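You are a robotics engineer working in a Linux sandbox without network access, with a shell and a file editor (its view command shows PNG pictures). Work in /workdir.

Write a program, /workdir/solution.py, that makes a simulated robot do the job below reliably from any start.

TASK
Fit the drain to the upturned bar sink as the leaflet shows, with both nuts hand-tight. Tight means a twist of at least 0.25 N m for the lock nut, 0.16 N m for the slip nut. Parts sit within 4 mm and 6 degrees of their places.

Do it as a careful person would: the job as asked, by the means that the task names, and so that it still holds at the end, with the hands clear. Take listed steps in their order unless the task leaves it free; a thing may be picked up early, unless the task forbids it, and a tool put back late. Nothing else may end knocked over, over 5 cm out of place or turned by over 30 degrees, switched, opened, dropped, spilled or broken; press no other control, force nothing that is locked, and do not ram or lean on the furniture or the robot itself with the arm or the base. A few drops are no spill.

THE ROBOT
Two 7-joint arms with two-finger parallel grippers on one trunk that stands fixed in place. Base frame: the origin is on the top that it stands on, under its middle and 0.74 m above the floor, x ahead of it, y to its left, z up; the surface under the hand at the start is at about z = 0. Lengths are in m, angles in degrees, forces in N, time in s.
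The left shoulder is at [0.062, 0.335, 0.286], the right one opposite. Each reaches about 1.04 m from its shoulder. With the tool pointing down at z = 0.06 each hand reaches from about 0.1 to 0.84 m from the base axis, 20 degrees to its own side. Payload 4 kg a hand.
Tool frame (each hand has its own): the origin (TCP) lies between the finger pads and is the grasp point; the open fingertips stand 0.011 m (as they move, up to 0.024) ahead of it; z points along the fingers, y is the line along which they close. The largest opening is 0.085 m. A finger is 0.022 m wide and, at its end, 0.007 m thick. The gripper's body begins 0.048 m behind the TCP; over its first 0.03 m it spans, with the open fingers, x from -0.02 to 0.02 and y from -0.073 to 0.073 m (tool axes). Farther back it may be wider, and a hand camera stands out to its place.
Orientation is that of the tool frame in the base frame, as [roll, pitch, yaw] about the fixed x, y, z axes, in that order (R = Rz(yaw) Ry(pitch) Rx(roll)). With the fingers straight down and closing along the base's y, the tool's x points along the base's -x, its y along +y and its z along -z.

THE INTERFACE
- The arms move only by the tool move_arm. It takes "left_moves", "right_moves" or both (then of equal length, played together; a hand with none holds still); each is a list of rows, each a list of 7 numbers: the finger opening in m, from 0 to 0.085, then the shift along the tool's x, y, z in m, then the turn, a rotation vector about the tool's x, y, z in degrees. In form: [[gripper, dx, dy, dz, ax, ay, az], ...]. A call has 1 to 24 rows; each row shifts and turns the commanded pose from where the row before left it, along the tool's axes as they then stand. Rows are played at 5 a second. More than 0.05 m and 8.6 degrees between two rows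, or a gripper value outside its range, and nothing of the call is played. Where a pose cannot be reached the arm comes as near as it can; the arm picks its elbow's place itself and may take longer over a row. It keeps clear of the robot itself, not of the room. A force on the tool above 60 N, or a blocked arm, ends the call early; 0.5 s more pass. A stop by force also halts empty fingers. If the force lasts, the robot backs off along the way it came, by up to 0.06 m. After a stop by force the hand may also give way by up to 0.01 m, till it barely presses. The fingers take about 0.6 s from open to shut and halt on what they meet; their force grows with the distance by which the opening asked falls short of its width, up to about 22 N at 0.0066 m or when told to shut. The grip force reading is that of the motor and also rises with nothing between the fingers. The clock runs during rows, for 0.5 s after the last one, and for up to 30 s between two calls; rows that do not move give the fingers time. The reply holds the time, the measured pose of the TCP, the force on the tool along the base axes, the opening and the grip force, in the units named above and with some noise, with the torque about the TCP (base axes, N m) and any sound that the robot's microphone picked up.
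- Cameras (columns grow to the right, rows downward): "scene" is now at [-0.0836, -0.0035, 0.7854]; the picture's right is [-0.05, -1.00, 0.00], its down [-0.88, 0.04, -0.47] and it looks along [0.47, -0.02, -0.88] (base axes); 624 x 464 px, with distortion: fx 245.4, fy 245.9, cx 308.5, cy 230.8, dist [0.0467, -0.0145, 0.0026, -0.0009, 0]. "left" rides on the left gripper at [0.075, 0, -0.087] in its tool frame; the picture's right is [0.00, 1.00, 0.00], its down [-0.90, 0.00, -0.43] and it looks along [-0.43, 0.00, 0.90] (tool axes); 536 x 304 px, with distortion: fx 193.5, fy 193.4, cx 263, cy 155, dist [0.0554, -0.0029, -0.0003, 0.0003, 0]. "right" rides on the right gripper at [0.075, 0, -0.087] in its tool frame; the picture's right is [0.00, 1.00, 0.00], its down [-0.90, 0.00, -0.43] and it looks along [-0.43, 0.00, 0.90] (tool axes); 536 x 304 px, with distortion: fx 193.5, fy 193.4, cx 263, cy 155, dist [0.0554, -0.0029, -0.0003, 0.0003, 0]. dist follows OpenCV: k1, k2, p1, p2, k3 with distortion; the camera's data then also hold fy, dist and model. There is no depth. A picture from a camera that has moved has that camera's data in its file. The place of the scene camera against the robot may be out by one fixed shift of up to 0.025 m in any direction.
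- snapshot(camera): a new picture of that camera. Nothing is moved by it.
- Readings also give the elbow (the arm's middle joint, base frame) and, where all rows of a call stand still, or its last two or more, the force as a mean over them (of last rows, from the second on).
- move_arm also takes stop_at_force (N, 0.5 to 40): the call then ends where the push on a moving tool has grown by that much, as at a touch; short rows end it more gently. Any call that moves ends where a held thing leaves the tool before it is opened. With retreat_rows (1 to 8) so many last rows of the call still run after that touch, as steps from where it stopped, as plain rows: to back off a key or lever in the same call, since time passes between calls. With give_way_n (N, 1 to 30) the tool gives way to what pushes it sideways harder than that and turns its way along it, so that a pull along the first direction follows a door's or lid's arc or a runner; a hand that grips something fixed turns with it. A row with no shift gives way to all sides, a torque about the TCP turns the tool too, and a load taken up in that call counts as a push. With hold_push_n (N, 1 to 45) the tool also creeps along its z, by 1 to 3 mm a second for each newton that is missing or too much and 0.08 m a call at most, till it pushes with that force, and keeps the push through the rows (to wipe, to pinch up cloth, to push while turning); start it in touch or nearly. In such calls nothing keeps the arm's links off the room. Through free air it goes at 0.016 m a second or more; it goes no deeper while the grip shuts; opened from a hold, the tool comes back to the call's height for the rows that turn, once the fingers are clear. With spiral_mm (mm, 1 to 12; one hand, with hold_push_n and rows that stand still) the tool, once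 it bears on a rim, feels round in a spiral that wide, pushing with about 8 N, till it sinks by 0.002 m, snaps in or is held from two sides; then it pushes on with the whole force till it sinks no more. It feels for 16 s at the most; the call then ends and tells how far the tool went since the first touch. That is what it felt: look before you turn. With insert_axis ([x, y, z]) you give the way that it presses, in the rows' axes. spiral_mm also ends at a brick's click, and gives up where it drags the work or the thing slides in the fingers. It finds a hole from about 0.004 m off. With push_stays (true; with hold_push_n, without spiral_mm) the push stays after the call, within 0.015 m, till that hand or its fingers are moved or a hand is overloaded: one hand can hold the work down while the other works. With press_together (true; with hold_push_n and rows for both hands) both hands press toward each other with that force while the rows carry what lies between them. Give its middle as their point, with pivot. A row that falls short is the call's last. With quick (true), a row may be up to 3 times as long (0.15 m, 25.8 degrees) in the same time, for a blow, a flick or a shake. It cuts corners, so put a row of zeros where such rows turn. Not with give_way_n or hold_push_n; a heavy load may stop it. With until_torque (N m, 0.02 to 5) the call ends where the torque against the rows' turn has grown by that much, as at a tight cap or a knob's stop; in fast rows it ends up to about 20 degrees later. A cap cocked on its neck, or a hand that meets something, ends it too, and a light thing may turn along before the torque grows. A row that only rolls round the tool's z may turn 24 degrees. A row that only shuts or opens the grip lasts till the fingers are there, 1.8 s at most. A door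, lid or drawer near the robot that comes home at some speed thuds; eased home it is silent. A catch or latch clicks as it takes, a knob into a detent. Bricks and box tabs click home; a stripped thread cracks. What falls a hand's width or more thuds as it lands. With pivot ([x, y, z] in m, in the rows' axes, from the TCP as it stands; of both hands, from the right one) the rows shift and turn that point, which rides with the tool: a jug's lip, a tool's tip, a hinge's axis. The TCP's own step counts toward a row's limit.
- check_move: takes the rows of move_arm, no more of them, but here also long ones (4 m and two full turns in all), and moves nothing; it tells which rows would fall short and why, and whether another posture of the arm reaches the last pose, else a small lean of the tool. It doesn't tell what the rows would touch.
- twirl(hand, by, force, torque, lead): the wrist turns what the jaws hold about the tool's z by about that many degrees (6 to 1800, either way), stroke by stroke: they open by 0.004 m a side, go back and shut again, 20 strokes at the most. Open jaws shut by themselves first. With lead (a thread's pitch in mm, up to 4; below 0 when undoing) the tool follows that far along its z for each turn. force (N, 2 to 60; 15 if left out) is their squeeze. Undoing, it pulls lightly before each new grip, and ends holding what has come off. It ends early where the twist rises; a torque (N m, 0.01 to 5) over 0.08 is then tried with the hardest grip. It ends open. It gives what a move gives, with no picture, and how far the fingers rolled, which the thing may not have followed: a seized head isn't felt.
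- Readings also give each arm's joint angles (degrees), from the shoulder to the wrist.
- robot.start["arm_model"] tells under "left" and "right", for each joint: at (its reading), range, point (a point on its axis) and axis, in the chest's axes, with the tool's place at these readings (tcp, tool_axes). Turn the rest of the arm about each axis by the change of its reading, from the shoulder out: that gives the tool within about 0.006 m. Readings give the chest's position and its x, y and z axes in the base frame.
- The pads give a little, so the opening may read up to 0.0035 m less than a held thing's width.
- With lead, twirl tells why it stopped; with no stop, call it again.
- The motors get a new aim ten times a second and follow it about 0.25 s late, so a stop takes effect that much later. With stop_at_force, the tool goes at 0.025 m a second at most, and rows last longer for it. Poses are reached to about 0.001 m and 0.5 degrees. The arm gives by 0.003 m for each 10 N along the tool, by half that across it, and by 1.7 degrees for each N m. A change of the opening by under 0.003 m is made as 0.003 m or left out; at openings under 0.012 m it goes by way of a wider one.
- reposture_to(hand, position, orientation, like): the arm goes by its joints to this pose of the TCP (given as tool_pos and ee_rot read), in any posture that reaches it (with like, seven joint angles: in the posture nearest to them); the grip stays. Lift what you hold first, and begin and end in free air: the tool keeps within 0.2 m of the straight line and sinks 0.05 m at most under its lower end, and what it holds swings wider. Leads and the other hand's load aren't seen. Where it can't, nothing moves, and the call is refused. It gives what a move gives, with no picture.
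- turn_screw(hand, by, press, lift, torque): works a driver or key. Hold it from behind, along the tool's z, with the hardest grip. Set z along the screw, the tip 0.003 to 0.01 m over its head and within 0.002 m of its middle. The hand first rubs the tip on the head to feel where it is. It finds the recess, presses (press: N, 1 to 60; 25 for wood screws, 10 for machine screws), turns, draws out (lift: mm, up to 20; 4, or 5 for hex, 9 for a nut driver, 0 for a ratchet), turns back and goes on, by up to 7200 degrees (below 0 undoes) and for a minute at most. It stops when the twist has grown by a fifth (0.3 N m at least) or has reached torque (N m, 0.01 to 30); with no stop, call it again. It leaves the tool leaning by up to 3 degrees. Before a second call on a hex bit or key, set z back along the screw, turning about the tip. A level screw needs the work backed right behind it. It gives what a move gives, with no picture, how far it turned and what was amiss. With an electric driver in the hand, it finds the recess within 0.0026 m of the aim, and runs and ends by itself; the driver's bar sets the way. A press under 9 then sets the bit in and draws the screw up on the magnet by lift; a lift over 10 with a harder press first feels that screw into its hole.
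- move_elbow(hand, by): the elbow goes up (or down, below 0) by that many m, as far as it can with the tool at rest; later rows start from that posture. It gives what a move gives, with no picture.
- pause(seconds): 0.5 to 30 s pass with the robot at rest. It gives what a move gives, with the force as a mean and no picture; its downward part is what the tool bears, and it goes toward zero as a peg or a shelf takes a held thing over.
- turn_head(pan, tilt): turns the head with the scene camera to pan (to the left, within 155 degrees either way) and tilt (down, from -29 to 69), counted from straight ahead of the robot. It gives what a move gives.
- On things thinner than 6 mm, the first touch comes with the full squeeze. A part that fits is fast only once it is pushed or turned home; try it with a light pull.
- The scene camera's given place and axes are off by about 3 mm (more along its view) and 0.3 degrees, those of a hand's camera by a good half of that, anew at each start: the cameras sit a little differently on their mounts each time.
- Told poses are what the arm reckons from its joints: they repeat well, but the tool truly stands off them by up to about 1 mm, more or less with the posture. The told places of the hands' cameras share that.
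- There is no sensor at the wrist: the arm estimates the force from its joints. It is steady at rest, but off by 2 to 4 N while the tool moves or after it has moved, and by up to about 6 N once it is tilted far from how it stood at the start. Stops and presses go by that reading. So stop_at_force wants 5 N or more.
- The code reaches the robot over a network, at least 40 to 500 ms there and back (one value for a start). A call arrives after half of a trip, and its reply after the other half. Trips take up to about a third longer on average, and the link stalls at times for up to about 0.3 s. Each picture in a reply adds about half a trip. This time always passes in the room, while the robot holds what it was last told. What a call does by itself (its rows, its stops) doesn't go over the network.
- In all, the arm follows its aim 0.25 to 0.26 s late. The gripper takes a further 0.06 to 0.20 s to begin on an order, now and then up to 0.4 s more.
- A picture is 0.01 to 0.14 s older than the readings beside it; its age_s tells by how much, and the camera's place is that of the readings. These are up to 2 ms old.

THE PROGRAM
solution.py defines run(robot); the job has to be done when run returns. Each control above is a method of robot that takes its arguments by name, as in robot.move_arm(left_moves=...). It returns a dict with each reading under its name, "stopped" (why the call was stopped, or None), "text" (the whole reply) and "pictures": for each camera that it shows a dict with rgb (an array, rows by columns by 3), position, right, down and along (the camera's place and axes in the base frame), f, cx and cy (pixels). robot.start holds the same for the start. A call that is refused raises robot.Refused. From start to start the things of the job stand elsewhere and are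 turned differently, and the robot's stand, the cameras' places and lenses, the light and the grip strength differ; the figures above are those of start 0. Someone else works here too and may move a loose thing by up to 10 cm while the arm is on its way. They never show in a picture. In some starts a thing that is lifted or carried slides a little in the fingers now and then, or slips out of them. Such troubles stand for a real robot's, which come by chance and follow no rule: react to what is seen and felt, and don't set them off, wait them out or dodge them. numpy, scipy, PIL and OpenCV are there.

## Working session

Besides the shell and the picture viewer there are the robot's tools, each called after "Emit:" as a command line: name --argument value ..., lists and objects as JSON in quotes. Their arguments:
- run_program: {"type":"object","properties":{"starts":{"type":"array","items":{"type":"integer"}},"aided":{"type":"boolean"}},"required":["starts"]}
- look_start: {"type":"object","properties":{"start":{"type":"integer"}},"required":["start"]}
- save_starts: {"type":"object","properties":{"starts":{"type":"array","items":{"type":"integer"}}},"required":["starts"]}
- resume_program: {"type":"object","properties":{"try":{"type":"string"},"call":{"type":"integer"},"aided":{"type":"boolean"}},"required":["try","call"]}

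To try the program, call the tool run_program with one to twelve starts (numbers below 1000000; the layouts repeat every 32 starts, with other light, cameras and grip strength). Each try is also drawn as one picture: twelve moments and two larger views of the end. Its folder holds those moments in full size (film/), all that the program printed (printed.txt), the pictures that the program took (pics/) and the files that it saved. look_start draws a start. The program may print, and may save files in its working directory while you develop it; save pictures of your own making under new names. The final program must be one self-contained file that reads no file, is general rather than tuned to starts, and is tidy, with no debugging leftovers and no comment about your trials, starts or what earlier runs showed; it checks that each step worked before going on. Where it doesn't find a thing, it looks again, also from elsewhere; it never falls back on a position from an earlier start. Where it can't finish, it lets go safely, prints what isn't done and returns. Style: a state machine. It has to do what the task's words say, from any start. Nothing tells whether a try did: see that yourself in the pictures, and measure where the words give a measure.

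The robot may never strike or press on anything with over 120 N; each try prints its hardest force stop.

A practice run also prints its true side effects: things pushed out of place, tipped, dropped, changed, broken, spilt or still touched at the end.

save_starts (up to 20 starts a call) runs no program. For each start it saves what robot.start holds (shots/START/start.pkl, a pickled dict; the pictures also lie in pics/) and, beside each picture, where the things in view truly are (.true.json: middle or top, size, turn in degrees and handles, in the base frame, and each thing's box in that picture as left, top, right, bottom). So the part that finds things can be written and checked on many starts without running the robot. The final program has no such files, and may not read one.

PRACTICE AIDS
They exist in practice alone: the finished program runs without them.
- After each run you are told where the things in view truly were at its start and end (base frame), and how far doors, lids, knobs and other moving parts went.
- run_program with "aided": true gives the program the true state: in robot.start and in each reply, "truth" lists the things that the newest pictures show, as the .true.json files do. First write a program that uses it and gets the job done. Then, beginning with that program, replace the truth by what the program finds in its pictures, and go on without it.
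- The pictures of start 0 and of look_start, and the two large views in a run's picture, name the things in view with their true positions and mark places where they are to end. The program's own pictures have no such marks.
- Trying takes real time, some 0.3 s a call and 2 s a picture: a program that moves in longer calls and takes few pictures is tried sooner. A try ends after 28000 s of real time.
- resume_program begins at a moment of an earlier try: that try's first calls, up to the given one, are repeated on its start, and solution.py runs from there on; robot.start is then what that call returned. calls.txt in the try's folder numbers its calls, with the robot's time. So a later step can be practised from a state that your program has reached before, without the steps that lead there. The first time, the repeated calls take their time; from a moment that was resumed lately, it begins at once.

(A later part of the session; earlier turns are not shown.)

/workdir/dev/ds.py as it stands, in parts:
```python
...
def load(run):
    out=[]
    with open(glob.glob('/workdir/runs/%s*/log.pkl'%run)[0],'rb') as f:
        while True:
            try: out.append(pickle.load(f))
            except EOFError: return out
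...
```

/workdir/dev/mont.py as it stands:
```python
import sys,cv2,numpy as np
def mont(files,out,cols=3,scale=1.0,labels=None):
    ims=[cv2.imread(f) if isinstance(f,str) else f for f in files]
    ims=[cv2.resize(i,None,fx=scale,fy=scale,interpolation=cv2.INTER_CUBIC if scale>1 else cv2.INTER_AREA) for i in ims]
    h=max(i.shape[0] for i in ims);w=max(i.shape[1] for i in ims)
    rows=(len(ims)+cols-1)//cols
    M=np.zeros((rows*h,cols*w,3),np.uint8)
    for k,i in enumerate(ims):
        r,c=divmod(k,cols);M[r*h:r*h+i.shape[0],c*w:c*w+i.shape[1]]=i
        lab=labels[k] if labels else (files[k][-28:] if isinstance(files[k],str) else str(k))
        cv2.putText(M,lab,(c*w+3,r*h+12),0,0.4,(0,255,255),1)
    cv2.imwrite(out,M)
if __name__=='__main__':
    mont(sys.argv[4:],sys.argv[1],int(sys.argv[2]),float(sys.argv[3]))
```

```bash
cd /workdir; sed -n 300,520p src/g_job.py; cat dev/z_dev.py dev/ds.py dev/x_truth.py
```

```text
    def stand_up(self):
        self.put_down()
        return self.find

    def put_down(self):
        """Put the held part on a clear spot of the table, as nearly upright as the hand can."""
        arm, part, poses, costs = self.arm, self.arm.load, [], []
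        leans = {np.clip(arm.slant, -most, most) for most in (75, 65, 57, 50, 40, 20)}
        for spot, lean, yaw, gap in itertools.product(
                self.room.clearings(arm.aim.p)[:24:3], leans, range(0, 360, 30), (0.002, 0.012)):
            R = attitude(yaw, lean)
            poses.append(Pose(lying(part, spot, R @ arm.held.axis).p + gap * UP - R @ arm.held.p, R))
            costs.append(abs(arm.slant - lean) / 2 + 100 * gap + 3 * length(spot - arm.aim.p))
        goals = self.choose(poses, lambda arm: np.array(costs), [arm], SNUG)
        above = arm.travel([goal.moved(0.04 * UP) for goal in goals], lambda goal: [goal.moved(-0.04 * UP)])
        arm.feel_toward(above.moved(-0.041 * UP), force=6)
        self.room.last_seen[part] = arm.pose.outward(arm.held.p)
        arm.release(arm.opening + 0.024)
        arm.go([backed(arm.aim, 0.04).moved(0.06 * UP)], step=0.015)

    def over_outlet(self, yaw, z):
        """The tool pose that holds the part upright on the outlet's axis, its foot at z."""
        R = attitude(yaw, self.arm.slant)
        return Pose(self.room.on_outlet(z).p - R @ self.arm.held.p, R)

    def release_height(self, yaw):
        """How far down the held part can be taken before the hand would meet the drain."""
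        part, level = self.part, self.over_outlet(yaw, 0.0)
        if part in RINGS:
            return 0.160 - level.outward([0, 0, fingertip(0.011)])[2]
        palm = level.outward([[-0.02, 0, PALM], [0.02, 0, PALM]])[:, 2].min()
        return max(part.seat, self.room.stack_top() + 0.005 - palm)

    def line_up(self, yaw, z):
        """Bring the held part over the outlet, as the hand's camera shows them both."""
        arm = self.arm
        for _ in range(4):
            picture = arm.picture()
            arm.held = fit_held(picture, self.part, arm.held)
            if not locate_sink(self.room, picture, [(self.part, arm.pose.carrying(arm.held))]):
                raise Setback("the sink does not show under the hand")
            goal = self.over_outlet(yaw, z)
            far, angle = arm.pose.apart(goal)
            arm.settle(goal)
            if far < 0.003 and angle < 3:
                return

    def place(self):
        """Lower the held part onto the outlet and let it go."""
        arm, part = self.arm, self.part
        hover = self.room.stack_top() + 0.012
        goals = self.choose([self.over_outlet(yaw, hover + 0.02) for yaw in YAWS], arms=[arm], margin=SNUG)
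        yaw = arm.travel(goals, lambda goal: [self.over_outlet(goal.yaw, self.release_height(goal.yaw))]).yaw
        self.line_up(yaw, hover + 0.02)
        for shift in [np.zeros(3), *circle(0.0012, 0, 4), *circle(0.0022, 0, 6)]:
            self.line_up(yaw, hover)
            lowest = self.release_height(yaw)
            arm.settle(self.over_outlet(yaw, hover - 0.005).moved(shift))
            press = 0.004 * (lowest == part.seat)
            arm.feel_toward(self.over_outlet(yaw, lowest - press).moved(shift), force=7, step=0.003)
            if arm.pose.outward(arm.held.p)[2] < lowest + 0.004:
                self.room.last_seen[part] = self.room.on_outlet(part.seat).p
                arm.release(0.017 if part in RINGS else arm.opening + 0.014)
                self.lift_clear(part.seat + part.height)
                return self.check
            arm.go([self.over_outlet(yaw, hover)], step=0.01)
        print(f"The {part.name} does not go on as it is held.")
        return self.stand_up

    def lift_clear(self, top=0.0):
        tips = self.arm.aim.outward(np.vstack(gripper_blocks(self.arm.jaws)[:2]))[:, 2].min()
        self.arm.rise(max(self.room.stack_top(), top) + 0.025 - tips)

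    def side_view(self, part):
        """A picture of a part's place on the outlet, from the side."""
        self.room.loose[part] = self.room.on_outlet(part.seat)
        try:
            picture = self.look(self.room.on_outlet(part.seat).p, 0.22, (-22, -12))
        finally:
            del self.room.loose[part]
        if not locate_sink(self.room, picture):
            raise Setback("the sink does not show from the side")
        return picture

    def check(self):
        """See whether the present part sits in its place, and whether the one before still does."""
        part, room = self.part, self.room
        room.fitted.pop(part, None)
        picture = self.side_view(part)
        z = fit_seated(room, picture, part)
        if z is not None:
            room.fitted[part] = float(np.clip(z, TIGHT_SEAT[part], part.seat)) if part in TIGHT_SEAT else part.seat
            return {LOCK_NUT: self.tighten_lock_nut, SLIP_NUT: self.tighten_slip_nut}.get(part, self.find)
        print(f"The {part.name} is not in its place.")
        pose = sight(room, picture, part, room.sink.p, effort=3)
        if pose:
            self.note_found(picture, pose)
            return self.pick
        below = PARTS[PARTS.index(part) - 1]
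        if below in (WASHER, TAILPIECE) and fit_seated(room, picture, below) is None:
            print(f"The {below.name} is no longer in its place.")
            del room.fitted[below]
        return self.find

    def tighten_lock_nut(self):
        """Run the lock nut down from above, a turn at a time, till it is tight."""
        room, tight = self.room, TIGHT_SEAT[LOCK_NUT]

        def grip_at(yaw, lift=0.0):
            z = max(room.fitted[LOCK_NUT] + 0.0028, tight + 0.0042)
            return jaw_pose(room.on_outlet(z + lift), yaw, 0, LOCK_NUT.width, 0)

        goals = self.choose([grip_at(yaw, 0.04) for yaw in YAWS], margin=SNUG, opening=0.075,
                            extra=lambda arm: [abs(wrap(yaw - bearing(room.sink.p - arm.shoulder))) / 40
                                               for yaw in YAWS])
        arm = self.arm
        yaw = arm.travel(goals, lambda goal: [grip_at(goal.yaw)], opening=0.075).yaw
        for _ in range(8):
            if not locate_sink(room, arm.picture()):
                raise Setback("the sink does not show under the hand")
            arm.settle(grip_at(yaw, min(max(arm.pose.p[2] - grip_at(yaw).p[2], 0), 0.02)))
            if arm.feel_toward(grip_at(yaw), force=10):
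                raise Setback("the fingers met something on the way to the lock nut")
            rolled, stopped = arm.twirl(360, LOCK_TORQUE)
            room.fitted[LOCK_NUT] = max(room.fitted[LOCK_NUT] - PITCH * rolled / 360, tight)
            if stopped:
                self.lift_clear()
                return self.confirm
        raise Setback("the lock nut does not come tight")

    def stroke_poses(self, first):
        base = self.room.on_outlet(max(self.room.fitted[SLIP_NUT] - 0.002, TIGHT_SEAT[SLIP_NUT]))
        return [jaw_pose(base, yaw, STROKE_LEAN, SLIP_NUT.width, 0.0025)
                for yaw in np.linspace(first, first - STROKE, 15)]

    def tighten_slip_nut(self):
        """Turn the slip nut by strokes from the side, as the tailpiece stands in the way above."""
        room, arcs = self.room, [self.stroke_poses(yaw) for yaw in YAWS]
        goals = self.choose(
            [backed(arc[0], 0.06) for arc in arcs], margin=SNUG, opening=STROKE_OPENING,
            extra=lambda arm: [arm.burden(arc, 0.0, STROKE_OPENING, SLIP_NUT, True).max() for arc in arcs])
        arm = self.arm
        first = arm.travel(goals, lambda goal: self.stroke_poses(goal.yaw), opening=STROKE_OPENING).yaw
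        stops = 0
        for _ in range(24):
            if not locate_sink(room, arm.picture()):
                raise Setback("the sink does not show under the hand")
            arc = self.stroke_poses(first)
            if length(arm.pose.p - arc[0].p) > 0.02:
                arm.settle(backed(arc[0], 0.05))
                if arm.feel_toward(arc[0], force=10):
                    raise Setback("the fingers met something on the way to the slip nut")
            arm.settle(arc[0])
            rolled, stopped = arm.stroke(arc, SLIP_NUT.width, SLIP_TORQUE)
            room.fitted[SLIP_NUT] = max(room.fitted[SLIP_NUT] - PITCH * rolled / 360, TIGHT_SEAT[SLIP_NUT])
            arm.set_jaws(STROKE_OPENING)
            stops = stops + 1 if stopped else 0
            if stops == 2:
                arm.go([backed(arm.aim, 0.06)], step=0.015)
                return self.confirm
            arm.go([pose for pose in arc[::-1] if wrap(pose.yaw - arm.aim.yaw) > -1] or arc[:1])
        raise Setback("the slip nut does not come tight")

    def confirm(self):
        """A nut that takes the twist is tight only if it is also right down."""
        part, room = self.part, self.room
        z = fit_seated(room, self.side_view(part), part)
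        if z is None or z > TIGHT_SEAT[part] + 0.002:
            print(f"The {part.name} is not right down.")
            return self.check
        room.fitted[part] = TIGHT_SEAT[part]
        self.tight.add(part)
        return self.find if self.undone else self.finish

    def recover(self):
        """Free the hand after a setback, and go on from how things stand."""
        arm, room = self.arm, self.room
        if room.sink is None or not room.last_seen:
            return self.survey
        if not self.undone:
            return None
        arm.aim = arm.pose
        at_drain = length((arm.aim.p - room.sink.p)[:2]) < 0.1
        if not arm.load:
            arm.jaws = min(max(arm.opening + 0.012, arm.jaws), WIDEST)
        if at_drain:
            self.lift_clear()
        elif arm.aim.p[2] < 0.1:
            arm.rise(0.06)
        if arm.load:
            return self.stand_up
        return self.check if at_drain or self.part in room.fitted else self.find

    def finish(self):
        for arm in self.arms:
            self.park(arm)
        print("The drain is fitted and both nuts are tight.")

    def give_up(self):
        """Let go safely and say what is not done."""
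        try:
            if self.arm.load:
                self.put_down()
            for arm in self.arms if self.room.bounds is not None else ():
                self.park(arm)
        except Setback as setback:
            print(f"Setback: {setback}.")
        for part in self.undone:
            print(f"Not done: the {part.name} is not {'tight' if part in self.room.fitted else 'fitted'}.")


def run(robot):
    Job(robot).run()


# ======== development harness
import pickle, time, traceback
DEV = dict(truth={}, n=0, job=None, log=[], state='')
_call = Link.call
def call(self, control, **a):
    r = _call(self, control, **a)
    DEV['n'] += 1
    if control == 'snapshot':
        DEV['truth'] = {t['name'].replace('flanged ', ''): t for t in r.get('truth', [])}
    elif control != 'check_move':
        ex = [l for l in r['text'].split('\n') if not l.startswith(('clock','left_','right_','chest','head pan','taken','left joints','right joints'))]
        if ex: print('     >>', DEV['n'], control, [e[:110] for e in ex])
    elif 'fall short' in r['text']:
        print('     >> check', r['text'][-150:].replace('\n', ' '))
    return r
Link.call = call
_pinit = Picture.__init__
def pinit(self, data, mount, hand=None, opening=None):
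    _pinit(self, data, mount, hand, opening)
    job = DEV['job']; self.truth = DEV['truth']
    ok, jpg = cv2.imencode('.png', data['rgb'])
    d = {k: v for k, v in data.items() if k != 'rgb'}
    rec = dict(n=DEV['n'], state=DEV['state'], data=d, png=jpg, mount=mount, hand=None if hand is None else (hand.p, hand.R), opening=opening, truth=self.truth,
               part=job.undone[0].name if job.undone else None, arm=job.arm.name, load=bool(job.arm.load), held=None if job.arm.held is None else (job.arm.held.p, job.arm.held.R),
               sink=None if job.room.sink is None else (job.room.sink.p, job.room.sink.R), fitted={p.name: z for p, z in job.room.fitted.items()})
    with open('log.pkl', 'ab') as f: pickle.dump(rec, f)
Picture.__init__ = pinit
def mm(v): return np.round(np.asarray(v) * 1000, 1).tolist()
def err(part, pose, picture):
    t = picture.truth.get(part.name)
    s = 'at %s tilt %.0f' % (mm(pose.p), angle_between(pose.axis, UP))
    if t: s += ' err %s (true tilt %s)' % (mm(pose.outward(part.height / 2 * UP) - t['centre']), t['tilt'])
    return s
def hook(name, show):
    f = globals()[name]
    def g(*a, **k):
        r = f(*a, **k); s = show(r, *a, **k)
        if s: print('   ', DEV['n'], name, s)
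        return r
    globals()[name] = g
def _sink(r, room, picture, held=()):
    t = picture.truth.get('bar sink')
    return '%s %s yaw %.1f' % (r, mm(room.sink.p[:2]) if room.sink else None, bearing(room.sink.R[:, 0]) if room.sink else 0) + (' err %s' % mm(room.sink.p[:2] - t['centre'][:2]) if t and r else '')
hook('locate_sink', _sink)
hook('calibrate', lambda r, room, v: '%d views %s %s sink %s' % (len(v), mm(r[:3]), np.round(r[3:], 2), mm(room.sink.p[:2])))
def _sight(r, room, picture, part, *a, **k):
    if picture.hand is not None and part is not DEV['job'].part and r is not None and part.name in picture.truth and length(r.outward(part.height / 2 * UP) - picture.truth[part.name]['centre']) < 0.008: return
    if picture.hand is not None and part is not DEV['job'].part and not picture.truth: return
    return '%s %s' % (part.name, err(part, r, picture) if r else None)
hook('sight', _sight)
def _held(r, picture, part, held):
    pose = picture.hand.carrying(r)
    return 'kept' if r is held else 'slide %s %.1f  %s' % (mm(r.p - held.p), angle_between(r.axis, held.axis), err(part, pose, picture))
hook('fit_held', _held)
def _seat(r, room, picture, part):
    t = picture.truth.get(part.name)
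    return '%s %s' % (part.name, r and round(r * 1000, 1)) + (' true %s %s tilt %s' % (t['centre'], t['foot_top_z'], t['tilt']) if t else '')
hook('fit_seated', _seat)
def method(cls, name, show):
    f = getattr(cls, name)
    def g(self, *a, **k):
        r = f(self, *a, **k); print('   ', DEV['n'], self.name, name, show(self, r, *a, **k)); return r
    setattr(cls, name, g)
method(Arm, 'travel', lambda s, r, *a, **k: '%s yaw %.0f lean %.0f q %s' % (np.round(r.p, 3), wrap(r.yaw), r.lean, np.round(s.reading('joint angles')).astype(int).tolist()))
method(Arm, 'feel_toward', lambda s, r, goal, **k: '%s left %s F %s' % (r, mm(goal.p - s.pose.p), s.reading('wrist_force')) + (' foot %.4f' % s.pose.outward(s.held.p)[2] if s.load else ''))
method(Arm, 'grasp', lambda s, r, *a: 'opening %.4f force %s held %s slant %.0f' % (s.opening, s.reading('grasp_force'), mm(s.held.p), s.slant))
method(Arm, 'stroke', lambda s, r, *a: '%.0f %s opening %.4f M %s F %s' % (r[0], r[1], s.opening, s.reading('moment'), s.reading('wrist_force')))
def state(name):
    f = getattr(Job, name)
    def g(self):
        DEV['state'] = name
        print('== %s [%s] call %d t=%.0f' % (name, self.undone[0].name if self.undone else '', DEV['n'], self.link.readings['clock']))
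        return f(self)
    setattr(Job, name, g)
for n in 'survey find pick stand_up place check tighten_lock_nut tighten_slip_nut confirm recover finish give_up'.split():
    if hasattr(Job, n): state(n)
def run(robot):
    job = DEV['job'] = Job(robot)
    try:
        if 'dev_main' in globals(): dev_main(job)
        else: job.run()
    except Exception:
        print(traceback.format_exc()[-1500:])
import sys,glob,json,re,os,time,cv2,numpy as np
sys.path.insert(0,'/workdir/dev')
from mont import mont
src=''.join(open(f).read() for f in sorted(glob.glob('/workdir/src/[a-z]_*.py')))
exec(compile(src,'sol','exec'))
A0=np.column_stack([[0,1,0],[-0.9026,0,-0.4307],[-0.4307,0,0.9026]])
NAMES={p.name:p for p in PARTS}; NAMES['flanged tailpiece']=TAILPIECE
def pic(f,opening=0.085,mount=np.zeros(6)):
    d=json.load(open(f.replace('.png','.json'))); d['rgb']=cv2.imread(f)[:,:,::-1].copy()
    hand=None
    if 'scene' not in f:
        R=np.column_stack([d[k] for k in('right','down','along')])@A0.T
        hand=Pose(np.array(d['position'])-R@CAMERA,R)
    p=Picture(d,mount,hand,opening); p.bgr=d['rgb'][:,:,::-1].copy(); p.f=f
    return p
def truth(k):
    T={}
    for c in('scene','left','right'):
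        for t in json.load(open('/workdir/shots/%d/pics/000_%s.true.json'%(k%32,c)))['things']: T[t['name']]=t
    return T
def draw(p,items,s=4,half=60,centre=None,mask=True):
    im=cv2.resize(p.bgr,None,fx=s,fy=s,interpolation=cv2.INTER_CUBIC)
    if mask:
        for c in cv2.findContours(cv2.resize((p.cover==0).astype(np.uint8),None,fx=s,fy=s,interpolation=0),cv2.RETR_LIST,cv2.CHAIN_APPROX_NONE)[0]: cv2.polylines(im,[c],True,(255,255,0),1)
    U=[]
    for o,pose in items:
        uv,n=p.trace(o,pose);U.append(uv)
        for a,b in zip((uv+.5)*s-.5,n):
            cv2.circle(im,tuple(int(v*16) for v in a),14,(0,255,0),-1,cv2.LINE_AA,4)
    if centre is None:
        U=np.vstack(U);centre=(U.min(0)+U.max(0))/2
    if half is None: return im
    return cv2.getRectSubPix(im,(int(2*half*s),int(2*half*s)),tuple(float(v) for v in np.array(centre)*s))
import pickle
def load(run):
    out=[]
    with open(glob.glob('/workdir/runs/%s*/log.pkl'%run)[0],'rb') as f:
        while True:
            try: out.append(pickle.load(f))
            except EOFError: return out
def rpic(r):
    d=dict(r['data']); d['rgb']=cv2.imdecode(r['png'],1)
    p=Picture(d,r['mount'],None if r['hand'] is None else Pose(*r['hand']),r['opening']); p.bgr=d['rgb'][:,:,::-1].copy(); p.truth=r['truth']; p.n=r['n']
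    return p
def rroom(r):
    room=Room([np.array([.06,.33,.286]),np.array([.06,-.33,.286])],0); room.sink=Pose(*r['sink']); room.fitted={NAMES[k]:v for k,v in r['fitted'].items()}
    room.bounds=np.array([[1,0,-2.]]); return room
def tpose(r,part):
    t=r['truth'].get(part.name)
    return t and Pose(np.array(t['centre'])-part.height/2*UP,np.eye(3))
def crop(p,point,half=50,s=4):
    return draw(p,[],s,half,p.pixels(np.array(point)),False)
# perception replaced by the truth, to collect pictures
def tpose(picture, part):
    t = picture.truth.get(part.name)
    if t and t['tilt'] < 10:
        return Pose(np.array([*t['centre'][:2], t['foot_top_z'][0]]), np.eye(3))
_bm = best_match
def best_match(room, picture, part, near=None, reach=0.15, effort=1, shun=()):
    p = tpose(picture, part)
    return (1.0, p) if p else (0.0, None)
def sight(room, picture, part, *a, **k): return tpose(picture, part)
def fit_resting(room, picture, part, guess):
    p = tpose(picture, part); return (1.0, p) if p else (0.0, None)
def fit_held(picture, part, held):
    t = picture.truth.get(part.name)
    if t: print('    held', mm(picture.hand.outward(held.outward(part.height/2*UP)) - t['centre']), t['tilt'])
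    return held
def fit_seated(room, picture, part):
    t = picture.truth.get(part.name); print('    seated', t and (t['centre'], t['foot_top_z'], t['tilt']))
    if t and t['tilt'] < 5 and length(np.array(t['centre'][:2]) - room.sink.p[:2]) < 0.004 and t['foot_top_z'][0] < part.seat + 0.003: return t['foot_top_z'][0]
```

View /workdir/start0/pics/000_scene.png

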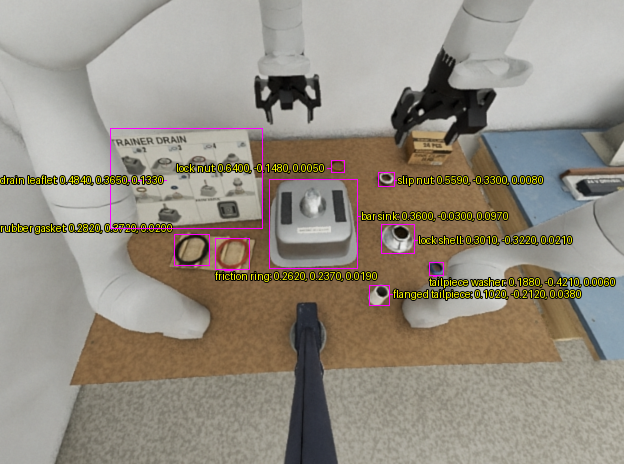

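```bash
cd /workdir; ls runs/022_start7 runs/021_start1; grep -v "sight" runs/022_start7/printed.txt | cut -c1-190 | head -230
```

```text
runs/021_start1:
calls.txt
film
film.png
log.pkl
pics
printed.txt
solution.py

runs/022_start7:
calls.txt
film
film.png
log.pkl
pics
printed.txt
solution.py
== survey [rubber gasket] call 0 t=0
    1 locate_sink True [285.9, -227.1] yaw 135.1 err [-4.1, 5.9]
    8 right travel [-0.117 -0.153  0.38 ] yaw 135 lean 0 q [126, -9, -7, 101, -1, 88, 2]
    12 left travel [0.277 0.205 0.38 ] yaw -30 lean 0 q [44, -9, 11, 101, 2, 88, -2]
== find [rubber gasket] call 13 t=22
    19 right travel [ 0.302 -0.251  0.257] yaw -56 lean 0 q [28, -4, 10, 120, 1, 64, -74]
    20 locate_sink True [289.8, -233.6] yaw 134.8 err [-0.2, -0.6]
    23 right travel [ 0.291 -0.233  0.26 ] yaw 24 lean 12 q [42, -14, 15, 129, 5, 53, -6]
    24 locate_sink True [289.2, -234.7] yaw 134.9 err [-0.8, -1.7]
    28 right travel [ 0.282 -0.207  0.257] yaw 104 lean 0 q [31, -4, 2, 120, 0, 64, 75]
    29 locate_sink True [289.5, -235.5] yaw 134.7 err [-0.5, -2.5]
    29 calibrate 3 views [0.4, -0.7, 0.6] [ 0.05 -0.02  0.01] sink [290.0, -234.5]
    33 right travel [ 0.636 -0.388  0.175] yaw 60 lean 0 q [2, 43, 17, 68, -12, 70, 74]
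== pick [rubber gasket] call 34 t=58
    38 right travel [ 0.594 -0.479  0.114] yaw -35 lean -8 q [-10, 49, 15, 69, -14, 72, -10]
    41 right feel_toward False left [0.2, -0.4, 0.3] F [0.2, 2.6, 2.5]
    43 right grasp opening 0.0116 force 23.1 held [-0.8, -48.5, 21.6] slant -8
== place [rubber gasket] call 44 t=75
    48 right travel [ 0.269 -0.278  0.246] yaw -30 lean -8 q [14, -4, 7, 123, -5, 67, -35]
    held [-0.0, 0.8, 0.0] 0
    49 locate_sink True [289.9, -234.3] yaw 134.8 err [-0.1, -1.3]
    held [-0.0, 0.8, -0.1] 0
    51 locate_sink True [289.9, -234.3] yaw 134.8 err [-0.1, -1.3]
    held [0.0, 1.1, 0.0] 0
    53 locate_sink True [290.1, -234.5] yaw 134.8 err [0.1, -1.5]
    58 right feel_toward False left [-0.1, 0.3, -1.0] F [1.1, 1.4, 2.5] foot 0.1637
== check [rubber gasket] call 60 t=100
    63 right travel [ 0.327 -0.256  0.232] yaw -30 lean -12 q [14, 8, 7, 114, -8, 68, -33]
    64 locate_sink True [289.5, -234.2] yaw 134.8 err [-0.5, -1.2]
    seated ([0.29, -0.232, 0.129], [0.127, 0.13], 0)
== find [friction ring] call 64 t=103
    67 right travel [ 0.554 -0.364  0.175] yaw -30 lean 0 q [5, 32, 14, 88, -8, 60, -19]
== pick [friction ring] call 68 t=107
    71 right travel [ 0.554 -0.313  0.114] yaw -44 lean -8 q [7, 41, 14, 86, -16, 61, -31]
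    75 right feel_toward False left [-0.7, -0.4, 0.3] F [0.1, 2.3, 2.2]
    78 right grasp opening 0.0125 force 22.6 held [-0.6, 48.5, 21.5] slant -8
== place [friction ring] call 79 t=123
    83 right travel [ 0.326 -0.203  0.246] yaw -45 lean -8 q [25, 5, 8, 114, -9, 65, -58]
    held [-0.9, 0.1, 0.6] 0
    84 locate_sink True [289.5, -234.5] yaw 134.8 err [-0.5, -1.5]
    held [-1.0, -0.0, 0.8] 0
    87 locate_sink True [289.6, -234.7] yaw 134.8 err [-0.4, -1.7]
    held [-0.4, 0.4, 0.8] 0
    89 locate_sink True [289.3, -234.6] yaw 134.9 err [-0.7, -1.6]
    92 right feel_toward False left [0.2, 0.2, 0.2] F [-0.6, 2.8, 3.3] foot 0.1625
== check [friction ring] call 94 t=146
    97 right travel [ 0.319 -0.265  0.235] yaw -45 lean -12 q [16, 5, 14, 117, -11, 66, -43]
    98 locate_sink True [289.8, -234.1] yaw 134.8 err [-0.2, -1.1]
    seated ([0.291, -0.232, 0.131], [0.13, 0.132], 0)
== find [lock shell] call 98 t=149
    104 left travel [-0.117  0.153  0.38 ] yaw -135 lean 0 q [123, -9, -10, 101, -2, 88, 3]
    108 right travel [0.345 0.075 0.175] yaw -30 lean 0 q [57, 32, 3, 88, -2, 60, -83]
== pick [lock shell] call 109 t=167
    112 right travel [0.302 0.1   0.128] yaw 30 lean 0 q [53, 36, -12, 92, 9, 53, -38]
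    116 right feel_toward False left [0.5, -0.8, -0.2] F [0.0, 3.6, 2.9]
    119 right grasp opening 0.0571 force 23.2 held [-0.6, 0.0, 52.2] slant 0
== place [lock shell] call 120 t=184
    124 right travel [ 0.29  -0.234  0.277] yaw 30 lean 0 q [18, -6, -4, 118, 0, 68, 8]
    held [-0.6, -0.2, 0.2] 0
    125 locate_sink True [290.1, -234.3] yaw 134.8 err [0.1, -1.3]
    held [-0.6, -0.3, 0.2] 0
    127 locate_sink True [290.1, -234.3] yaw 134.8 err [0.1, -1.3]
    held [-1.0, 0.0, -0.4] 0
    130 locate_sink True [289.9, -234.8] yaw 134.8 err [-0.1, -1.8]
     >> 133 move_arm ['stopped in row 24 (right hand): the force on the tool changed by as much as was asked; the commanded pose now ']
    133 right feel_toward True left [0.1, -0.5, -4.0] F [-0.1, 1.7, 2.1] foot 0.1320
== check [lock shell] call 135 t=208
    138 right travel [ 0.327 -0.213  0.237] yaw 30 lean -12 q [20, 11, -5, 109, 2, 72, 4]
    139 locate_sink True [289.8, -234.5] yaw 134.9 err [-0.2, -1.5]
    seated ([0.29, -0.233, 0.153], [0.132, 0.174], 0)
== find [lock nut] call 139 t=211
    146 left travel [0.301 0.265 0.38 ] yaw -15 lean 0 q [17, -9, 2, 101, 0, 88, 0]
    150 right travel [0.046 0.133 0.175] yaw 30 lean 0 q [81, 29, -16, 94, 9, 57, -70]
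== pick [lock nut] call 151 t=232
    155 right travel [0.01  0.119 0.097] yaw 60 lean -8 q [86, 38, -10, 95, 2, 53, -36]
    158 right feel_toward False left [-0.4, 0.1, 0.1] F [-1.4, 2.0, 3.2]
Setback: the jaws did not close on the lock nut.
== recover [lock nut] call 160 t=246
== find [lock nut] call 161 t=247
    164 right travel [0.038 0.143 0.175] yaw 45 lean 0 q [89, 30, -5, 92, 3, 58, -49]
== pick [lock nut] call 165 t=250
    168 right travel [0.089 0.081 0.096] yaw 75 lean -16 q [76, 41, -13, 94, 6, 62, -15]
    171 right feel_toward False left [0.2, -0.2, 0.3] F [-1.0, 2.7, 0.7]
    173 right grasp opening 0.0571 force 23.1 held [3.7, 0.0, 23.1] slant -16
== place [lock nut] call 174 t=264
    178 right travel [ 0.291 -0.232  0.248] yaw 75 lean -16 q [34, 6, -1, 115, 11, 72, 36]
    held [-0.7, 0.3, 0.4] 0
    179 locate_sink True [289.6, -235.0] yaw 135.0 err [-0.4, -2.0]
    held [-0.0, -0.2, -0.3] 0
    182 locate_sink True [289.7, -234.9] yaw 134.9 err [-0.3, -1.9]
    held [0.0, -0.2, 0.1] 0
    184 locate_sink True [289.5, -234.8] yaw 134.9 err [-0.5, -1.8]
     >> 187 move_arm ['stopped in row 8 (right hand): the force on the tool changed by as much as was asked; the commanded pose now l']
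    187 right feel_toward True left [0.1, -0.2, -3.6] F [0.3, 0.6, 1.7] foot 0.1826
== check [lock nut] call 189 t=286
    192 right travel [ 0.301 -0.194  0.288] yaw 75 lean -12 q [35, 4, -3, 107, 8, 78, 35]
    193 locate_sink True [289.6, -235.1] yaw 134.9 err [-0.4, -1.1]
    seated ([0.29, -0.234, 0.187], [0.183, 0.192], 0)
== tighten_lock_nut [lock nut] call 193 t=289
    196 right travel [ 0.29  -0.235  0.245] yaw 30 lean 0 q [26, -4, 4, 122, 0, 61, 8]
    197 locate_sink True [290.0, -235.0] yaw 134.8 err [-0.0, -1.0]
    199 right feel_toward False left [-0.3, 0.2, 0.5] F [-0.2, 1.1, 0.6]
     >> 200 twirl ['fingers rolled: 360.0', 'strokes: 4']
    202 locate_sink True [290.1, -235.4] yaw 134.8 err [0.1, -1.4]
    204 right feel_toward False left [0.0, -0.2, 0.3] F [-1.6, 0.2, 2.1]
     >> 205 twirl ['fingers rolled: 360.0', 'strokes: 4']
    207 locate_sink True [290.2, -235.5] yaw 134.8 err [0.2, -1.5]
    209 right feel_toward False left [-0.2, 0.1, -0.0] F [-2.0, 1.5, 2.5]
     >> 210 twirl ['fingers rolled: 360.0', 'strokes: 4']
    212 locate_sink True [290.7, -235.7] yaw 134.9 err [0.7, -1.7]
    214 right feel_toward False left [-0.1, 0.2, 0.5] F [0.5, 2.2, -0.8]
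     >> 215 twirl ['fingers rolled: 360.0', 'strokes: 4']
    217 locate_sink True [290.7, -236.4] yaw 134.8 err [-0.3, -1.4]
    220 right feel_toward False left [-0.5, -0.5, -0.3] F [-1.7, 2.5, -1.0]
     >> 221 twirl ['fingers rolled: 2.0', 'strokes: 2', 'stopped: the twist at the wrist rose to the torque asked for']
== confirm [lock nut] call 223 t=460
    226 right travel [ 0.328 -0.215  0.288] yaw 30 lean -12 q [13, 9, -13, 102, 3, 81, 4]
    227 locate_sink True [290.6, -236.3] yaw 134.8 err [-0.4, -1.3]
    seated ([0.291, -0.235, 0.178], [0.174, 0.183], 0)
== find [tailpiece washer] call 227 t=463
    232 right travel [-0.062  0.104  0.175] yaw 60 lean 0 q [99, 28, -10, 97, 5, 56, -51]
== pick [tailpiece washer] call 233 t=474
    241 right travel [ 0.125 -0.571  0.38 ] yaw -75 lean 0 q [-64, -9, 9, 101, 1, 88, -2]
    246 left travel [ 0.308 -0.213  0.256] yaw -128 lean 25 q [50, 36, -5, 70, -23, 68, 81]
    247 locate_sink True [291.6, -234.9] yaw 135.0 err [0.6, 0.1]
    250 left travel [ 0.281 -0.208  0.256] yaw -68 lean 25 q [81, 24, 20, 93, -14, 40, 12]
    251 locate_sink True [290.8, -236.4] yaw 135.1 err [-0.2, -1.4]
    255 left travel [ 0.292 -0.237  0.26 ] yaw -8 lean 12 q [80, 40, 16, 58, 0, 77, -60]
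    256 locate_sink True [291.2, -237.0] yaw 134.9 err [0.2, -2.0]
    256 calibrate 3 views [-1.2, -0.6, -1.2] [-0.04  0.05  0.02] sink [292.0, -236.2]
    264 left travel [-0.12   0.094  0.094] yaw 135 lean -32 q [153, 30, -7, 130, 48, 46, 25]
    268 left feel_toward False left [0.2, 0.7, 0.2] F [0.7, -0.6, -1.2]
    270 left grasp opening 0.0343 force 22.7 held [10.7, 0.0, 29.1] slant -32
== place [tailpiece washer] call 271 t=550
     >> check  m and 1.0 degrees; no clear posture reaches the last pose from here; it does with the tool turned by [-12.0, -3.0, -8.0] degrees about the base axes)
     >> check 7, 18, 19, 20, 21, 22 (row 9: the arm would meet the robot's body; short by 0.014 m and 2.0 degrees; another posture of the arm reaches the last pose)
    281 left travel [ 0.297 -0.233  0.255] yaw 30 lean -32 q [57, 47, 13, 54, -40, 89, -73]
    held [1.0, 0.4, 0.4] 0
    282 locate_sink True [291.6, -236.3] yaw 134.6 err [0.6, -1.3]
     >> 284 move_arm ['stopped in row 1 (left hand): the held thing left the tool; the commanded pose is now the measured one']
Setback: the tailpiece washer slipped out of the jaws.
== recover [tailpiece washer] call 284 t=578
== check [tailpiece washer] call 285 t=579
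    288 left travel [ 0.334 -0.194  0.287] yaw 45 lean -22 q [60, 38, 20, 61, -34, 84, -85]
    289 locate_sink True [291.7, -235.8] yaw 134.9 err [0.7, -0.8]
    seated ([0.337, -0.289, 0.135], [0.126, 0.144], 7)
The tailpiece washer is not in its place.
== pick [tailpiece washer] call 289 t=582
    293 left travel [0.277 0.205 0.38 ] yaw -30 lean 0 q [53, -10, 19, 102, 3, 88, -5]
    298 right travel [ 0.337 -0.289  0.229] yaw -45 lean 0 q [-8, 3, -17, 120, 1, 58, -54]
    301 right feel_toward False left [-0.1, 0.0, -0.3] F [0.2, 0.4, 2.6]
    303 right grasp opening 0.0343 force 22.6 held [-0.7, 0.0, 31.7] slant 0
== place [tailpiece washer] call 304 t=606
    308 right travel [ 0.292 -0.236  0.257] yaw -45 lean 0 q [14, -4, -7, 120, 0, 64, -66]
    held [-0.2, -0.0, -3.4] 6
    309 locate_sink True [290.7, -236.3] yaw 134.8 err [-0.3, -1.3]
    held [-0.4, 0.1, -2.4] 6
    311 locate_sink True [291.1, -236.5] yaw 134.7 err [0.1, -1.5]
    held [-1.1, 0.7, -3.2] 6
    313 locate_sink True [290.9, -236.3] yaw 134.7 err [-0.1, -1.3]
    316 right feel_toward False left [0.7, -0.9, -0.8] F [-1.7, 3.2, 4.4] foot 0.1878
== check [tailpiece washer] call 318 t=624
    321 right travel [ 0.321 -0.266  0.296] yaw -45 lean -12 q [5, 2, 2, 109, -9, 78, -45]
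    322 locate_sink True [291.0, -235.8] yaw 134.8 err [0.0, -0.8]
    seated ([0.291, -0.236, 0.196], [0.191, 0.202], 0)
== find [tailpiece] call 322 t=626
    325 left travel [0.224 0.286 0.38 ] yaw -15 lean 0 q [46, -22, 18, 109, 6, 92, -15]
    331 right travel [ 0.126 -0.113  0.175] yaw 15 lean 0 q [58, 1, -14, 134, 0, 45, -58]
== pick [tailpiece] call 332 t=640
    339 right travel [ 0.125 -0.571  0.38 ] yaw -75 lean 0 q [-68, -9, 6, 101, 1, 88, -1]
    343 left travel [ 0.061 -0.143  0.142] yaw -135 lean -16 q [93, 40, -6, 82, 14, 71, 31]
    346 left feel_toward False left [-0.8, -0.1, 0.2] F [-0.4, -0.1, 0.2]
    348 left grasp opening 0.0373 force 22.6 held [16.2, 0.0, 68.4] slant -16
== place [tailpiece] call 349 t=673
     >> check , 10, 11, 12, 13, 14, 15 (row 7: the arm would meet the other arm; short by 0.022 m and 0.0 degrees; another posture of the arm reaches the last pose)
     >> check 8, 9, 10, 11, 12, 13, 14 (row 7: the arm would meet the other arm; short by 0.022 m and 0.0 degrees; another posture of the arm reaches the last pose)
     >> check , 15, 16, 17, 18, 19, 20 (row 7: the arm would meet the other arm; short by 0.022 m and 0.0 degrees; another posture of the arm reaches the last pose)
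     >> check , 14, 15, 16, 17, 18, 19 (row 7: the arm would meet the other arm; short by 0.022 m and 0.0 degrees; another posture of the arm reaches the last pose)
     >> check , 10, 11, 12, 13, 14, 15 (row 7: the arm would meet the other arm; short by 0.022 m and 0.0 degrees; another posture of the arm reaches the last pose)
     >> check , 16, 17, 18, 19, 20, 21 (row 7: the arm would meet the other arm; short by 0.022 m and 0.0 degrees; another posture of the arm reaches the last pose)
     >> check 8, 9, 10, 11, 12, 13, 14 (row 7: the arm would meet the other arm; short by 0.022 m and 0.0 degrees; another posture of the arm reaches the last pose)
     >> check , 13, 14, 15, 16, 17, 18 (row 7: the arm would meet the other arm; short by 0.022 m and 0.0 degrees; another posture of the arm reaches the last pose)
Setback: the left hand has no way to where it is needed.
== recover [tailpiece] call 357 t=673
== stand_up [tailpiece] call 357 t=673
    360 left travel [ 0.022 -0.177  0.112] yaw -150 lean -16 q [97, 46, -8, 78, 19, 69, 38]
    361 left feel_toward False left [-0.4, -0.2, 0.3] F [0.7, -0.8, 0.4] foot 0.0007
== find [tailpiece] call 363 t=686
    366 left travel [-0.018 -0.2    0.175] yaw -150 lean 0 q [89, 38, -16, 79, 10, 64, 44]
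== pick [tailpiece] call 367 t=688
    370 left travel [ 0.038 -0.168  0.143] yaw -150 lean 8 q [76, 34, -18, 94, 4, 49, 56]
    373 left feel_toward False left [0.1, -0.1, -0.4] F [0.5, 1.0, 0.7]
    375 left grasp opening 0.0373 force 22.9 held [-6.4, 0.0, 69.0] slant 8
== place [tailpiece] call 376 t=701
    382 left travel [ 0.291 -0.233  0.304] yaw -90 lean 8 q [70, 37, 10, 54, -10, 82, 28]
    held [-0.2, -0.2, 0.1] 0
    383 locate_sink True [292.2, -236.2] yaw 134.8 err [1.2, -1.2]
    held [0.1, -0.3, 0.1] 0
    385 locate_sink True [292.3, -236.1] yaw 134.8 err [1.3, -1.1]
    held [0.8, 0.1, -0.4] 0
    387 locate_sink True [292.2, -236.2] yaw 134.9 err [1.2, -1.2]
    390 left feel_toward False left [0.7, 0.1, -3.6] F [-1.6, -1.1, 3.8] foot 0.1946
== check [tailpiece] call 392 t=727
    395 left travel [ 0.232 -0.236  0.291] yaw -180 lean -22 q [84, 38, -2, 60, 23, 81, 92]
    396 locate_sink True [291.2, -236.3] yaw 134.7 err [0.2, -1.3]
    seated ([0.292, -0.235, 0.233], [0.195, 0.271], 0)
== find [slip nut] call 396 t=732
     >> check  would fall short: row 2 (row 2: the arm would meet the other arm; short by 0.017 m and 0.0 degrees; another posture of the arm reaches the last pose)
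    400 left travel [ 0.115 -0.025  0.181] yaw -150 lean 10 q [67, 15, -7, 116, -10, 47, 83]
== pick [slip nut] call 401 t=737
    408 left travel [-0.117  0.153  0.38 ] yaw -135 lean 0 q [129, -9, -4, 101, -1, 88, 1]
    418 right travel [ 0.153 -0.01   0.097] yaw 15 lean -16 q [58, 30, -7, 116, -12, 46, -39]
    421 right feel_toward False left [0.5, 0.1, -0.3] F [-1.3, 1.6, 2.5]
    423 right grasp opening 0.0581 force 22.5 held [4.9, 0.0, 25.1] slant -16
== place [slip nut] call 424 t=782
    428 right travel [ 0.293 -0.236  0.328] yaw 15 lean -16 q [28, 4, 8, 100, -2, 92, -4]
    held [-0.1, 0.3, -0.5] 0
    429 locate_sink True [290.8, -236.4] yaw 134.8 err [-0.2, -1.4]
    held [-0.1, 0.3, -0.5] 0
    431 locate_sink True [290.7, -236.4] yaw 134.8 err [-0.3, -1.4]
    held [0.6, 0.1, 0.0] 0
    433 locate_sink True [290.6, -236.4] yaw 134.8 err [-0.4, -1.4]
    436 right feel_toward False left [0.5, 0.8, -1.1] F [-1.8, 1.8, 2.3] foot 0.2110
== check [slip nut] call 438 t=804
    441 right travel [ 0.332 -0.225  0.297] yaw 15 lean -12 q [26, 8, 8, 101, -2, 83, -3]
    442 locate_sink True [290.4, -235.8] yaw 134.8 err [-0.6, -0.8]
    seated ([0.291, -0.235, 0.199], [0.192, 0.207], 0)
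== tighten_slip_nut [slip nut] call 442 t=807
    448 right travel [ 0.125 -0.571  0.38 ] yaw -75 lean 0 q [-69, -9, 5, 101, 1, 88, -1]
     >> check 0, 11, 12, 13, 14, 15 (row 1: the arm would meet the robot's body; short by 0.042 m and 9.0 degrees; another posture of the arm reaches the last pose)
```

```bash
cd /workdir; cat dev/mont.py; cat dev/cal.py; cat > dev/t.py <<'E'
from ds import *
L=load('022_start7')
print(len(L))
for r in L: print(r['n'],r['state'],r['part'],r['arm'],r['load'],'scene' if r['hand'] is None else '',list(r['truth'].keys()) if 0 else '')
print(L[5]['truth'])
E
python3 dev/t.py; tail -30 runs/022_start7/printed.txt | cut -c1-200
```

```text
import sys,cv2,numpy as np
def mont(files,out,cols=3,scale=1.0,labels=None):
    ims=[cv2.imread(f) if isinstance(f,str) else f for f in files]
    ims=[cv2.resize(i,None,fx=scale,fy=scale,interpolation=cv2.INTER_CUBIC if scale>1 else cv2.INTER_AREA) for i in ims]
    h=max(i.shape[0] for i in ims);w=max(i.shape[1] for i in ims)
    rows=(len(ims)+cols-1)//cols
    M=np.zeros((rows*h,cols*w,3),np.uint8)
    for k,i in enumerate(ims):
        r,c=divmod(k,cols);M[r*h:r*h+i.shape[0],c*w:c*w+i.shape[1]]=i
        lab=labels[k] if labels else (files[k][-28:] if isinstance(files[k],str) else str(k))
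        cv2.putText(M,lab,(c*w+3,r*h+12),0,0.4,(0,255,255),1)
    cv2.imwrite(out,M)
if __name__=='__main__':
    mont(sys.argv[4:],sys.argv[1],int(sys.argv[2]),float(sys.argv[3]))
import sys;sys.path.insert(0,'dev')
import ds
from ds import *
from scipy.optimize import least_squares
ds.POWER=float(sys.argv[2]); RUNS=sys.argv[3:]
part=globals()[sys.argv[1]]
recs=[r for run in RUNS for r in load(run) if r['hand'] is not None and np.any(r['mount']) and part.name in r['truth'] and r['truth'][part.name]['tilt']==0]
P=[]
for r in recs:
    T=tpose(r,part); held=r['load'] and r['part']==part.name
    if held: T=Pose(*r['hand']).carrying(Pose(*r['held']))
    elif T.p[2]<0.01: T.p[2]=0
    elif abs(T.p[2]-REST_TOP)<0.003: T.p[2]=REST_TOP
    else: continue
    p=rpic(r); d=length(p.camera.p-T.p)
    if d<0.3 and p.sees(T.p+circle(part.radius,0)).mean()>(0.3 if held else 0.8): P.append((p,T,held,d))
if part in (WASHER,TAILPIECE,SLIP_NUT): part.profile[:,0]*=0.965
for it in range(3):
    radii=sorted(set(part.profile[:,0])); zs=sorted(set(part.profile[:,1])); data=[]
    for p,T,held,d in P:
        pose,m=fit_part([p],part,T,(0.001,0.001,1e-6,1e-3,1e-3,1e-3),either=held)
        o=part_outline(part,pose,p.camera.p,(),0.002); e=p.edges(o,pose,part.tint,1.5,held)
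        free=np.array([o.free[np.argmin(length(o.points-q))] for q in e[0]])
        data.append((p,pose,e,free,held,d,m))
    def model(pts,x):
        r=length(pts[:,:2]); r2=np.interp(r,radii,np.array(radii)+x[:len(radii)]); z2=np.interp(pts[:,2],zs,np.array(zs)+np.r_[0,x[len(radii):len(radii)+len(zs)-1]])
        return np.column_stack([pts[:,:2]*(r2/r)[:,None],z2])
    n=len(radii)+len(zs)-1
    def res(x):
        out=[]
        for k,(p,pose,e,free,held,d,m) in enumerate(data):
            out.append((3 if held else 1)*(edge_misses(p,pose.moved(np.r_[x[n+2+2*k:n+4+2*k],0]*1e-3),(model(e[0],x*1e-3),e[1],e[2]))+np.where(free,x[n]*(not held),x[n+1])))
        return np.concatenate(out+[x[:n]*1,x[n:n+2]*1])
    s=least_squares(res,np.zeros(n+2+2*len(data)),loss='soft_l1',f_scale=0.5)
    q=model(np.column_stack([part.profile[:,0],0*part.profile[:,0],part.profile[:,1]]),s.x*1e-3); part.profile[:,0]=q[:,0].round(5); part.profile[:,1]=q[:,2].round(5)
print(part.name,'r',np.round(np.array(radii)*1000+s.x[:len(radii)],1),'z',np.round(np.array(zs[1:])*1000+s.x[len(radii):n],1),'dil',np.round(s.x[n:n+2],2),'med',np.median(np.abs(s.fun)).round(2),'match table %.2f held %.2f'%(np.mean([d[6] for d in data if not d[4]]),np.mean([d[6] for d in data if d[4]])))
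sel=[d for d in data if not d[4]][-1:]+[d for d in data if d[4]][::3][-2:]
mont([draw(p,[(part_outline(part,pose,p.camera.p,(),0.004),pose)],4,55,None,False) for p,pose,e,free,held,d,m in sel],'/tmp/m_%s.png'%sys.argv[1],3,1)
98
1 survey rubber gasket left False scene 
13 survey rubber gasket left False scene 
20 find rubber gasket right False  
24 find rubber gasket right False  
29 find rubber gasket right False  
34 find rubber gasket right False  
39 pick rubber gasket right False  
49 place rubber gasket right True  
51 place rubber gasket right True  
53 place rubber gasket right True  
64 check rubber gasket right False  
68 find friction ring right False  
72 pick friction ring right False  
84 place friction ring right True  
87 place friction ring right True  
89 place friction ring right True  
98 check friction ring right False  
109 find lock shell right False  
113 pick lock shell right False  
125 place lock shell right True  
127 place lock shell right True  
130 place lock shell right True  
139 check lock shell right False  
151 find lock nut right False  
156 pick lock nut right False  
165 find lock nut right False  
169 pick lock nut right False  
179 place lock nut right True  
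182 place lock nut right True  
184 place lock nut right True  
193 check lock nut right False  
197 tighten_lock_nut lock nut right False  
202 tighten_lock_nut lock nut right False  
207 tighten_lock_nut lock nut right False  
212 tighten_lock_nut lock nut right False  
217 tighten_lock_nut lock nut right False  
227 confirm lock nut right False  
233 find tailpiece washer right False  
247 pick tailpiece washer left False  
251 pick tailpiece washer left False  
256 pick tailpiece washer left False  
265 pick tailpiece washer left False  
282 place tailpiece washer left True  
289 check tailpiece washer left False  
299 pick tailpiece washer right False  
309 place tailpiece washer right True  
311 place tailpiece washer right True  
313 place tailpiece washer right True  
322 check tailpiece washer right False  
332 find tailpiece right False  
344 pick tailpiece left False  
367 find tailpiece left False  
371 pick tailpiece left False  
383 place tailpiece left True  
385 place tailpiece left True  
387 place tailpiece left True  
396 check tailpiece left False  
401 find slip nut left False  
419 pick slip nut right False  
429 place slip nut right True  
431 place slip nut right True  
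433 place slip nut right True  
442 check slip nut right False  
455 tighten_slip_nut slip nut left False  
463 tighten_slip_nut slip nut left False  
470 tighten_slip_nut slip nut left False  
477 tighten_slip_nut slip nut left False  
482 check slip nut left False  
488 tighten_slip_nut slip nut left False  
498 tighten_slip_nut slip nut left False  
505 tighten_slip_nut slip nut left False  
512 tighten_slip_nut slip nut left False  
519 tighten_slip_nut slip nut left False  
524 check slip nut left False  
529 tighten_slip_nut slip nut left False  
539 tighten_slip_nut slip nut left False  
544 check slip nut left False  
549 tighten_slip_nut slip nut left False  
559 tighten_slip_nut slip nut left False  
564 check slip nut left False  
569 tighten_slip_nut slip nut left False  
579 tighten_slip_nut slip nut left False  
584 check slip nut left False  
589 tighten_slip_nut slip nut left False  
598 tighten_slip_nut slip nut left False  
603 check slip nut left False  
608 tighten_slip_nut slip nut left False  
617 tighten_slip_nut slip nut left False  
622 check slip nut left False  
627 tighten_slip_nut slip nut left False  
636 tighten_slip_nut slip nut left False  
641 check slip nut left False  
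648 tighten_slip_nut slip nut left False  
658 tighten_slip_nut slip nut left False  
663 check slip nut left False  
669 tighten_slip_nut slip nut left False  
678 tighten_slip_nut slip nut left False  
693 confirm slip nut right False  
{'rubber gasket': {'name': 'rubber gasket', 'centre': [0.611, -0.431, 0.02], 'size': [0.108, 0.108, 0.003], 'yaw': 137.0, 'tilt': 0, 'foot_top_z': [0.018, 0.021]}, 'friction ring': {'name': 'friction ring', 'centre': [0.511, -0.339, 0.019], 'size': [0.108, 0.108, 0.002], 'yaw': 137.0, 'tilt': 0, 'foot_top_z': [0.018, 0.02]}, 'lock shell': {'name': 'lock shell', 'centre': [0.302, 0.1, 0.021], 'size': [0.107, 0.107, 0.042], 'yaw': 107.0, 'tilt': 0, 'foot_top_z': [0.0, 0.042]}, 'tailpiece washer': {'name': 'tailpiece washer', 'centre': [-0.087, 0.061, 0.006], 'size': [0.044, 0.044, 0.012], 'yaw': -74.0, 'tilt': 0, 'foot_top_z': [0.0, 0.012]}, 'tailpiece': {'name': 'flanged tailpiece', 'centre': [0.078, -0.126, 0.038], 'size': [0.044, 0.044, 0.076], 'yaw': 55.0, 'tilt': 0, 'foot_top_z': [0.0, 0.076]}, 'lock nut': {'name': 'lock nut', 'centre': [0.003, 0.108, 0.005], 'size': [0.058, 0.058, 0.009], 'yaw': -31.0, 'tilt': 0, 'foot_top_z': [0.0, 0.009]}, 'slip nut': {'name': 'slip nut', 'centre': [0.131, -0.016, 0.008], 'size': [0.058, 0.058, 0.015], 'yaw': 176.0, 'tilt': 0, 'foot_top_z': [0.0, 0.015]}, 'seal rest': {'name': 'seal rest', 'centre': [0.561, -0.385, 0.009], 'size': [0.255, 0.12, 0.018], 'yaw': 137.0, 'tilt': 0, 'foot_top_z': [0.0, 0.018]}, 'drain leaflet': {'name': 'drain leaflet', 'centre': [0.477, -0.627, 0.133], 'size': [0.42, 0.193, 0.265], 'yaw': 127.0, 'tilt': 0, 'foot_top_z': [0.0, 0.265]}, 'bar sink': {'name': 'bar sink', 'centre': [0.29, -0.233, 0.097], 'size': [0.3, 0.3, 0.193], 'yaw': 135.0, 'tilt': 0, 'foot_top_z': [0.0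, 0.193]}}
== tighten_slip_nut [slip nut] call 641 t=1174
    647 left travel [ 0.237 -0.223  0.252] yaw -15 lean 45 q [94, 33, 0, 89, 53, 61, -108]
    648 locate_sink True [286.4, -235.6] yaw 134.1 err [0.4, -0.6]
    651 left feel_toward False left [0.6, -0.2, -1.0] F [0.3, -0.7, -1.4]
     >> 655 move_arm ['stopped in row 7 (left hand): the torque grew by the amount asked; the commanded pose is now the measured one']
    655 left stroke 40 True opening 0.0571 M [-0.1, 0.02, -0.24] F [3.3, 1.5, -2.3]
    658 locate_sink False [286.4, -235.6] yaw 134.1
Setback: the sink does not show under the hand.
== recover [slip nut] call 658 t=1204
== check [slip nut] call 659 t=1207
    662 left travel [ 0.329 -0.193  0.288] yaw 45 lean -22 q [48, 37, -6, 62, -19, 79, -94]
    663 locate_sink True [286.7, -236.4] yaw 133.8 err [0.7, -0.4]
    seated ([0.286, -0.236, 0.193], [0.185, 0.2], 0)
== tighten_slip_nut [slip nut] call 663 t=1214
    668 left travel [ 0.238 -0.223  0.252] yaw -15 lean 45 q [89, 33, -8, 89, 56, 63, -109]
    669 locate_sink True [286.9, -236.1] yaw 133.9 err [0.9, -0.1]
    672 left feel_toward False left [0.1, -0.5, 0.6] F [1.3, 0.2, -2.1]
     >> 675 move_arm ['stopped in row 3 (left hand): the torque grew by the amount asked; the commanded pose is now the measured one']
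    675 left stroke 17 True opening 0.0571 M [0.07, -0.06, 0.15] F [1.4, -1.3, -1.2]
    678 locate_sink True [286.7, -236.6] yaw 133.9 err [0.7, -0.6]
     >> 681 move_arm ['stopped in row 3 (left hand): the torque grew by the amount asked; the commanded pose is now the measured one']
    681 left stroke 16 True opening 0.0571 M [0.16, -0.02, -0.09] F [2.5, -1.3, -1.7]
== confirm [slip nut] call 683 t=1249
    687 left travel [0.277 0.205 0.38 ] yaw -30 lean 0 q [32, -9, 2, 101, 0, 88, 0]
    692 right travel [ 0.298 -0.278  0.297] yaw -75 lean -12 q [-14, -5, -10, 115, -13, 75, -68]
    693 locate_sink True [286.2, -236.7] yaw 133.7 err [0.2, -0.7]
    seated ([0.286, -0.236, 0.193], [0.185, 0.2], 0)
== finish [] call 693 t=1264
    701 right travel [-0.117 -0.153  0.38 ] yaw 135 lean 0 q [126, -9, -7, 101, -1, 88, 2]
The drain is fitted and both nuts are tight.
```

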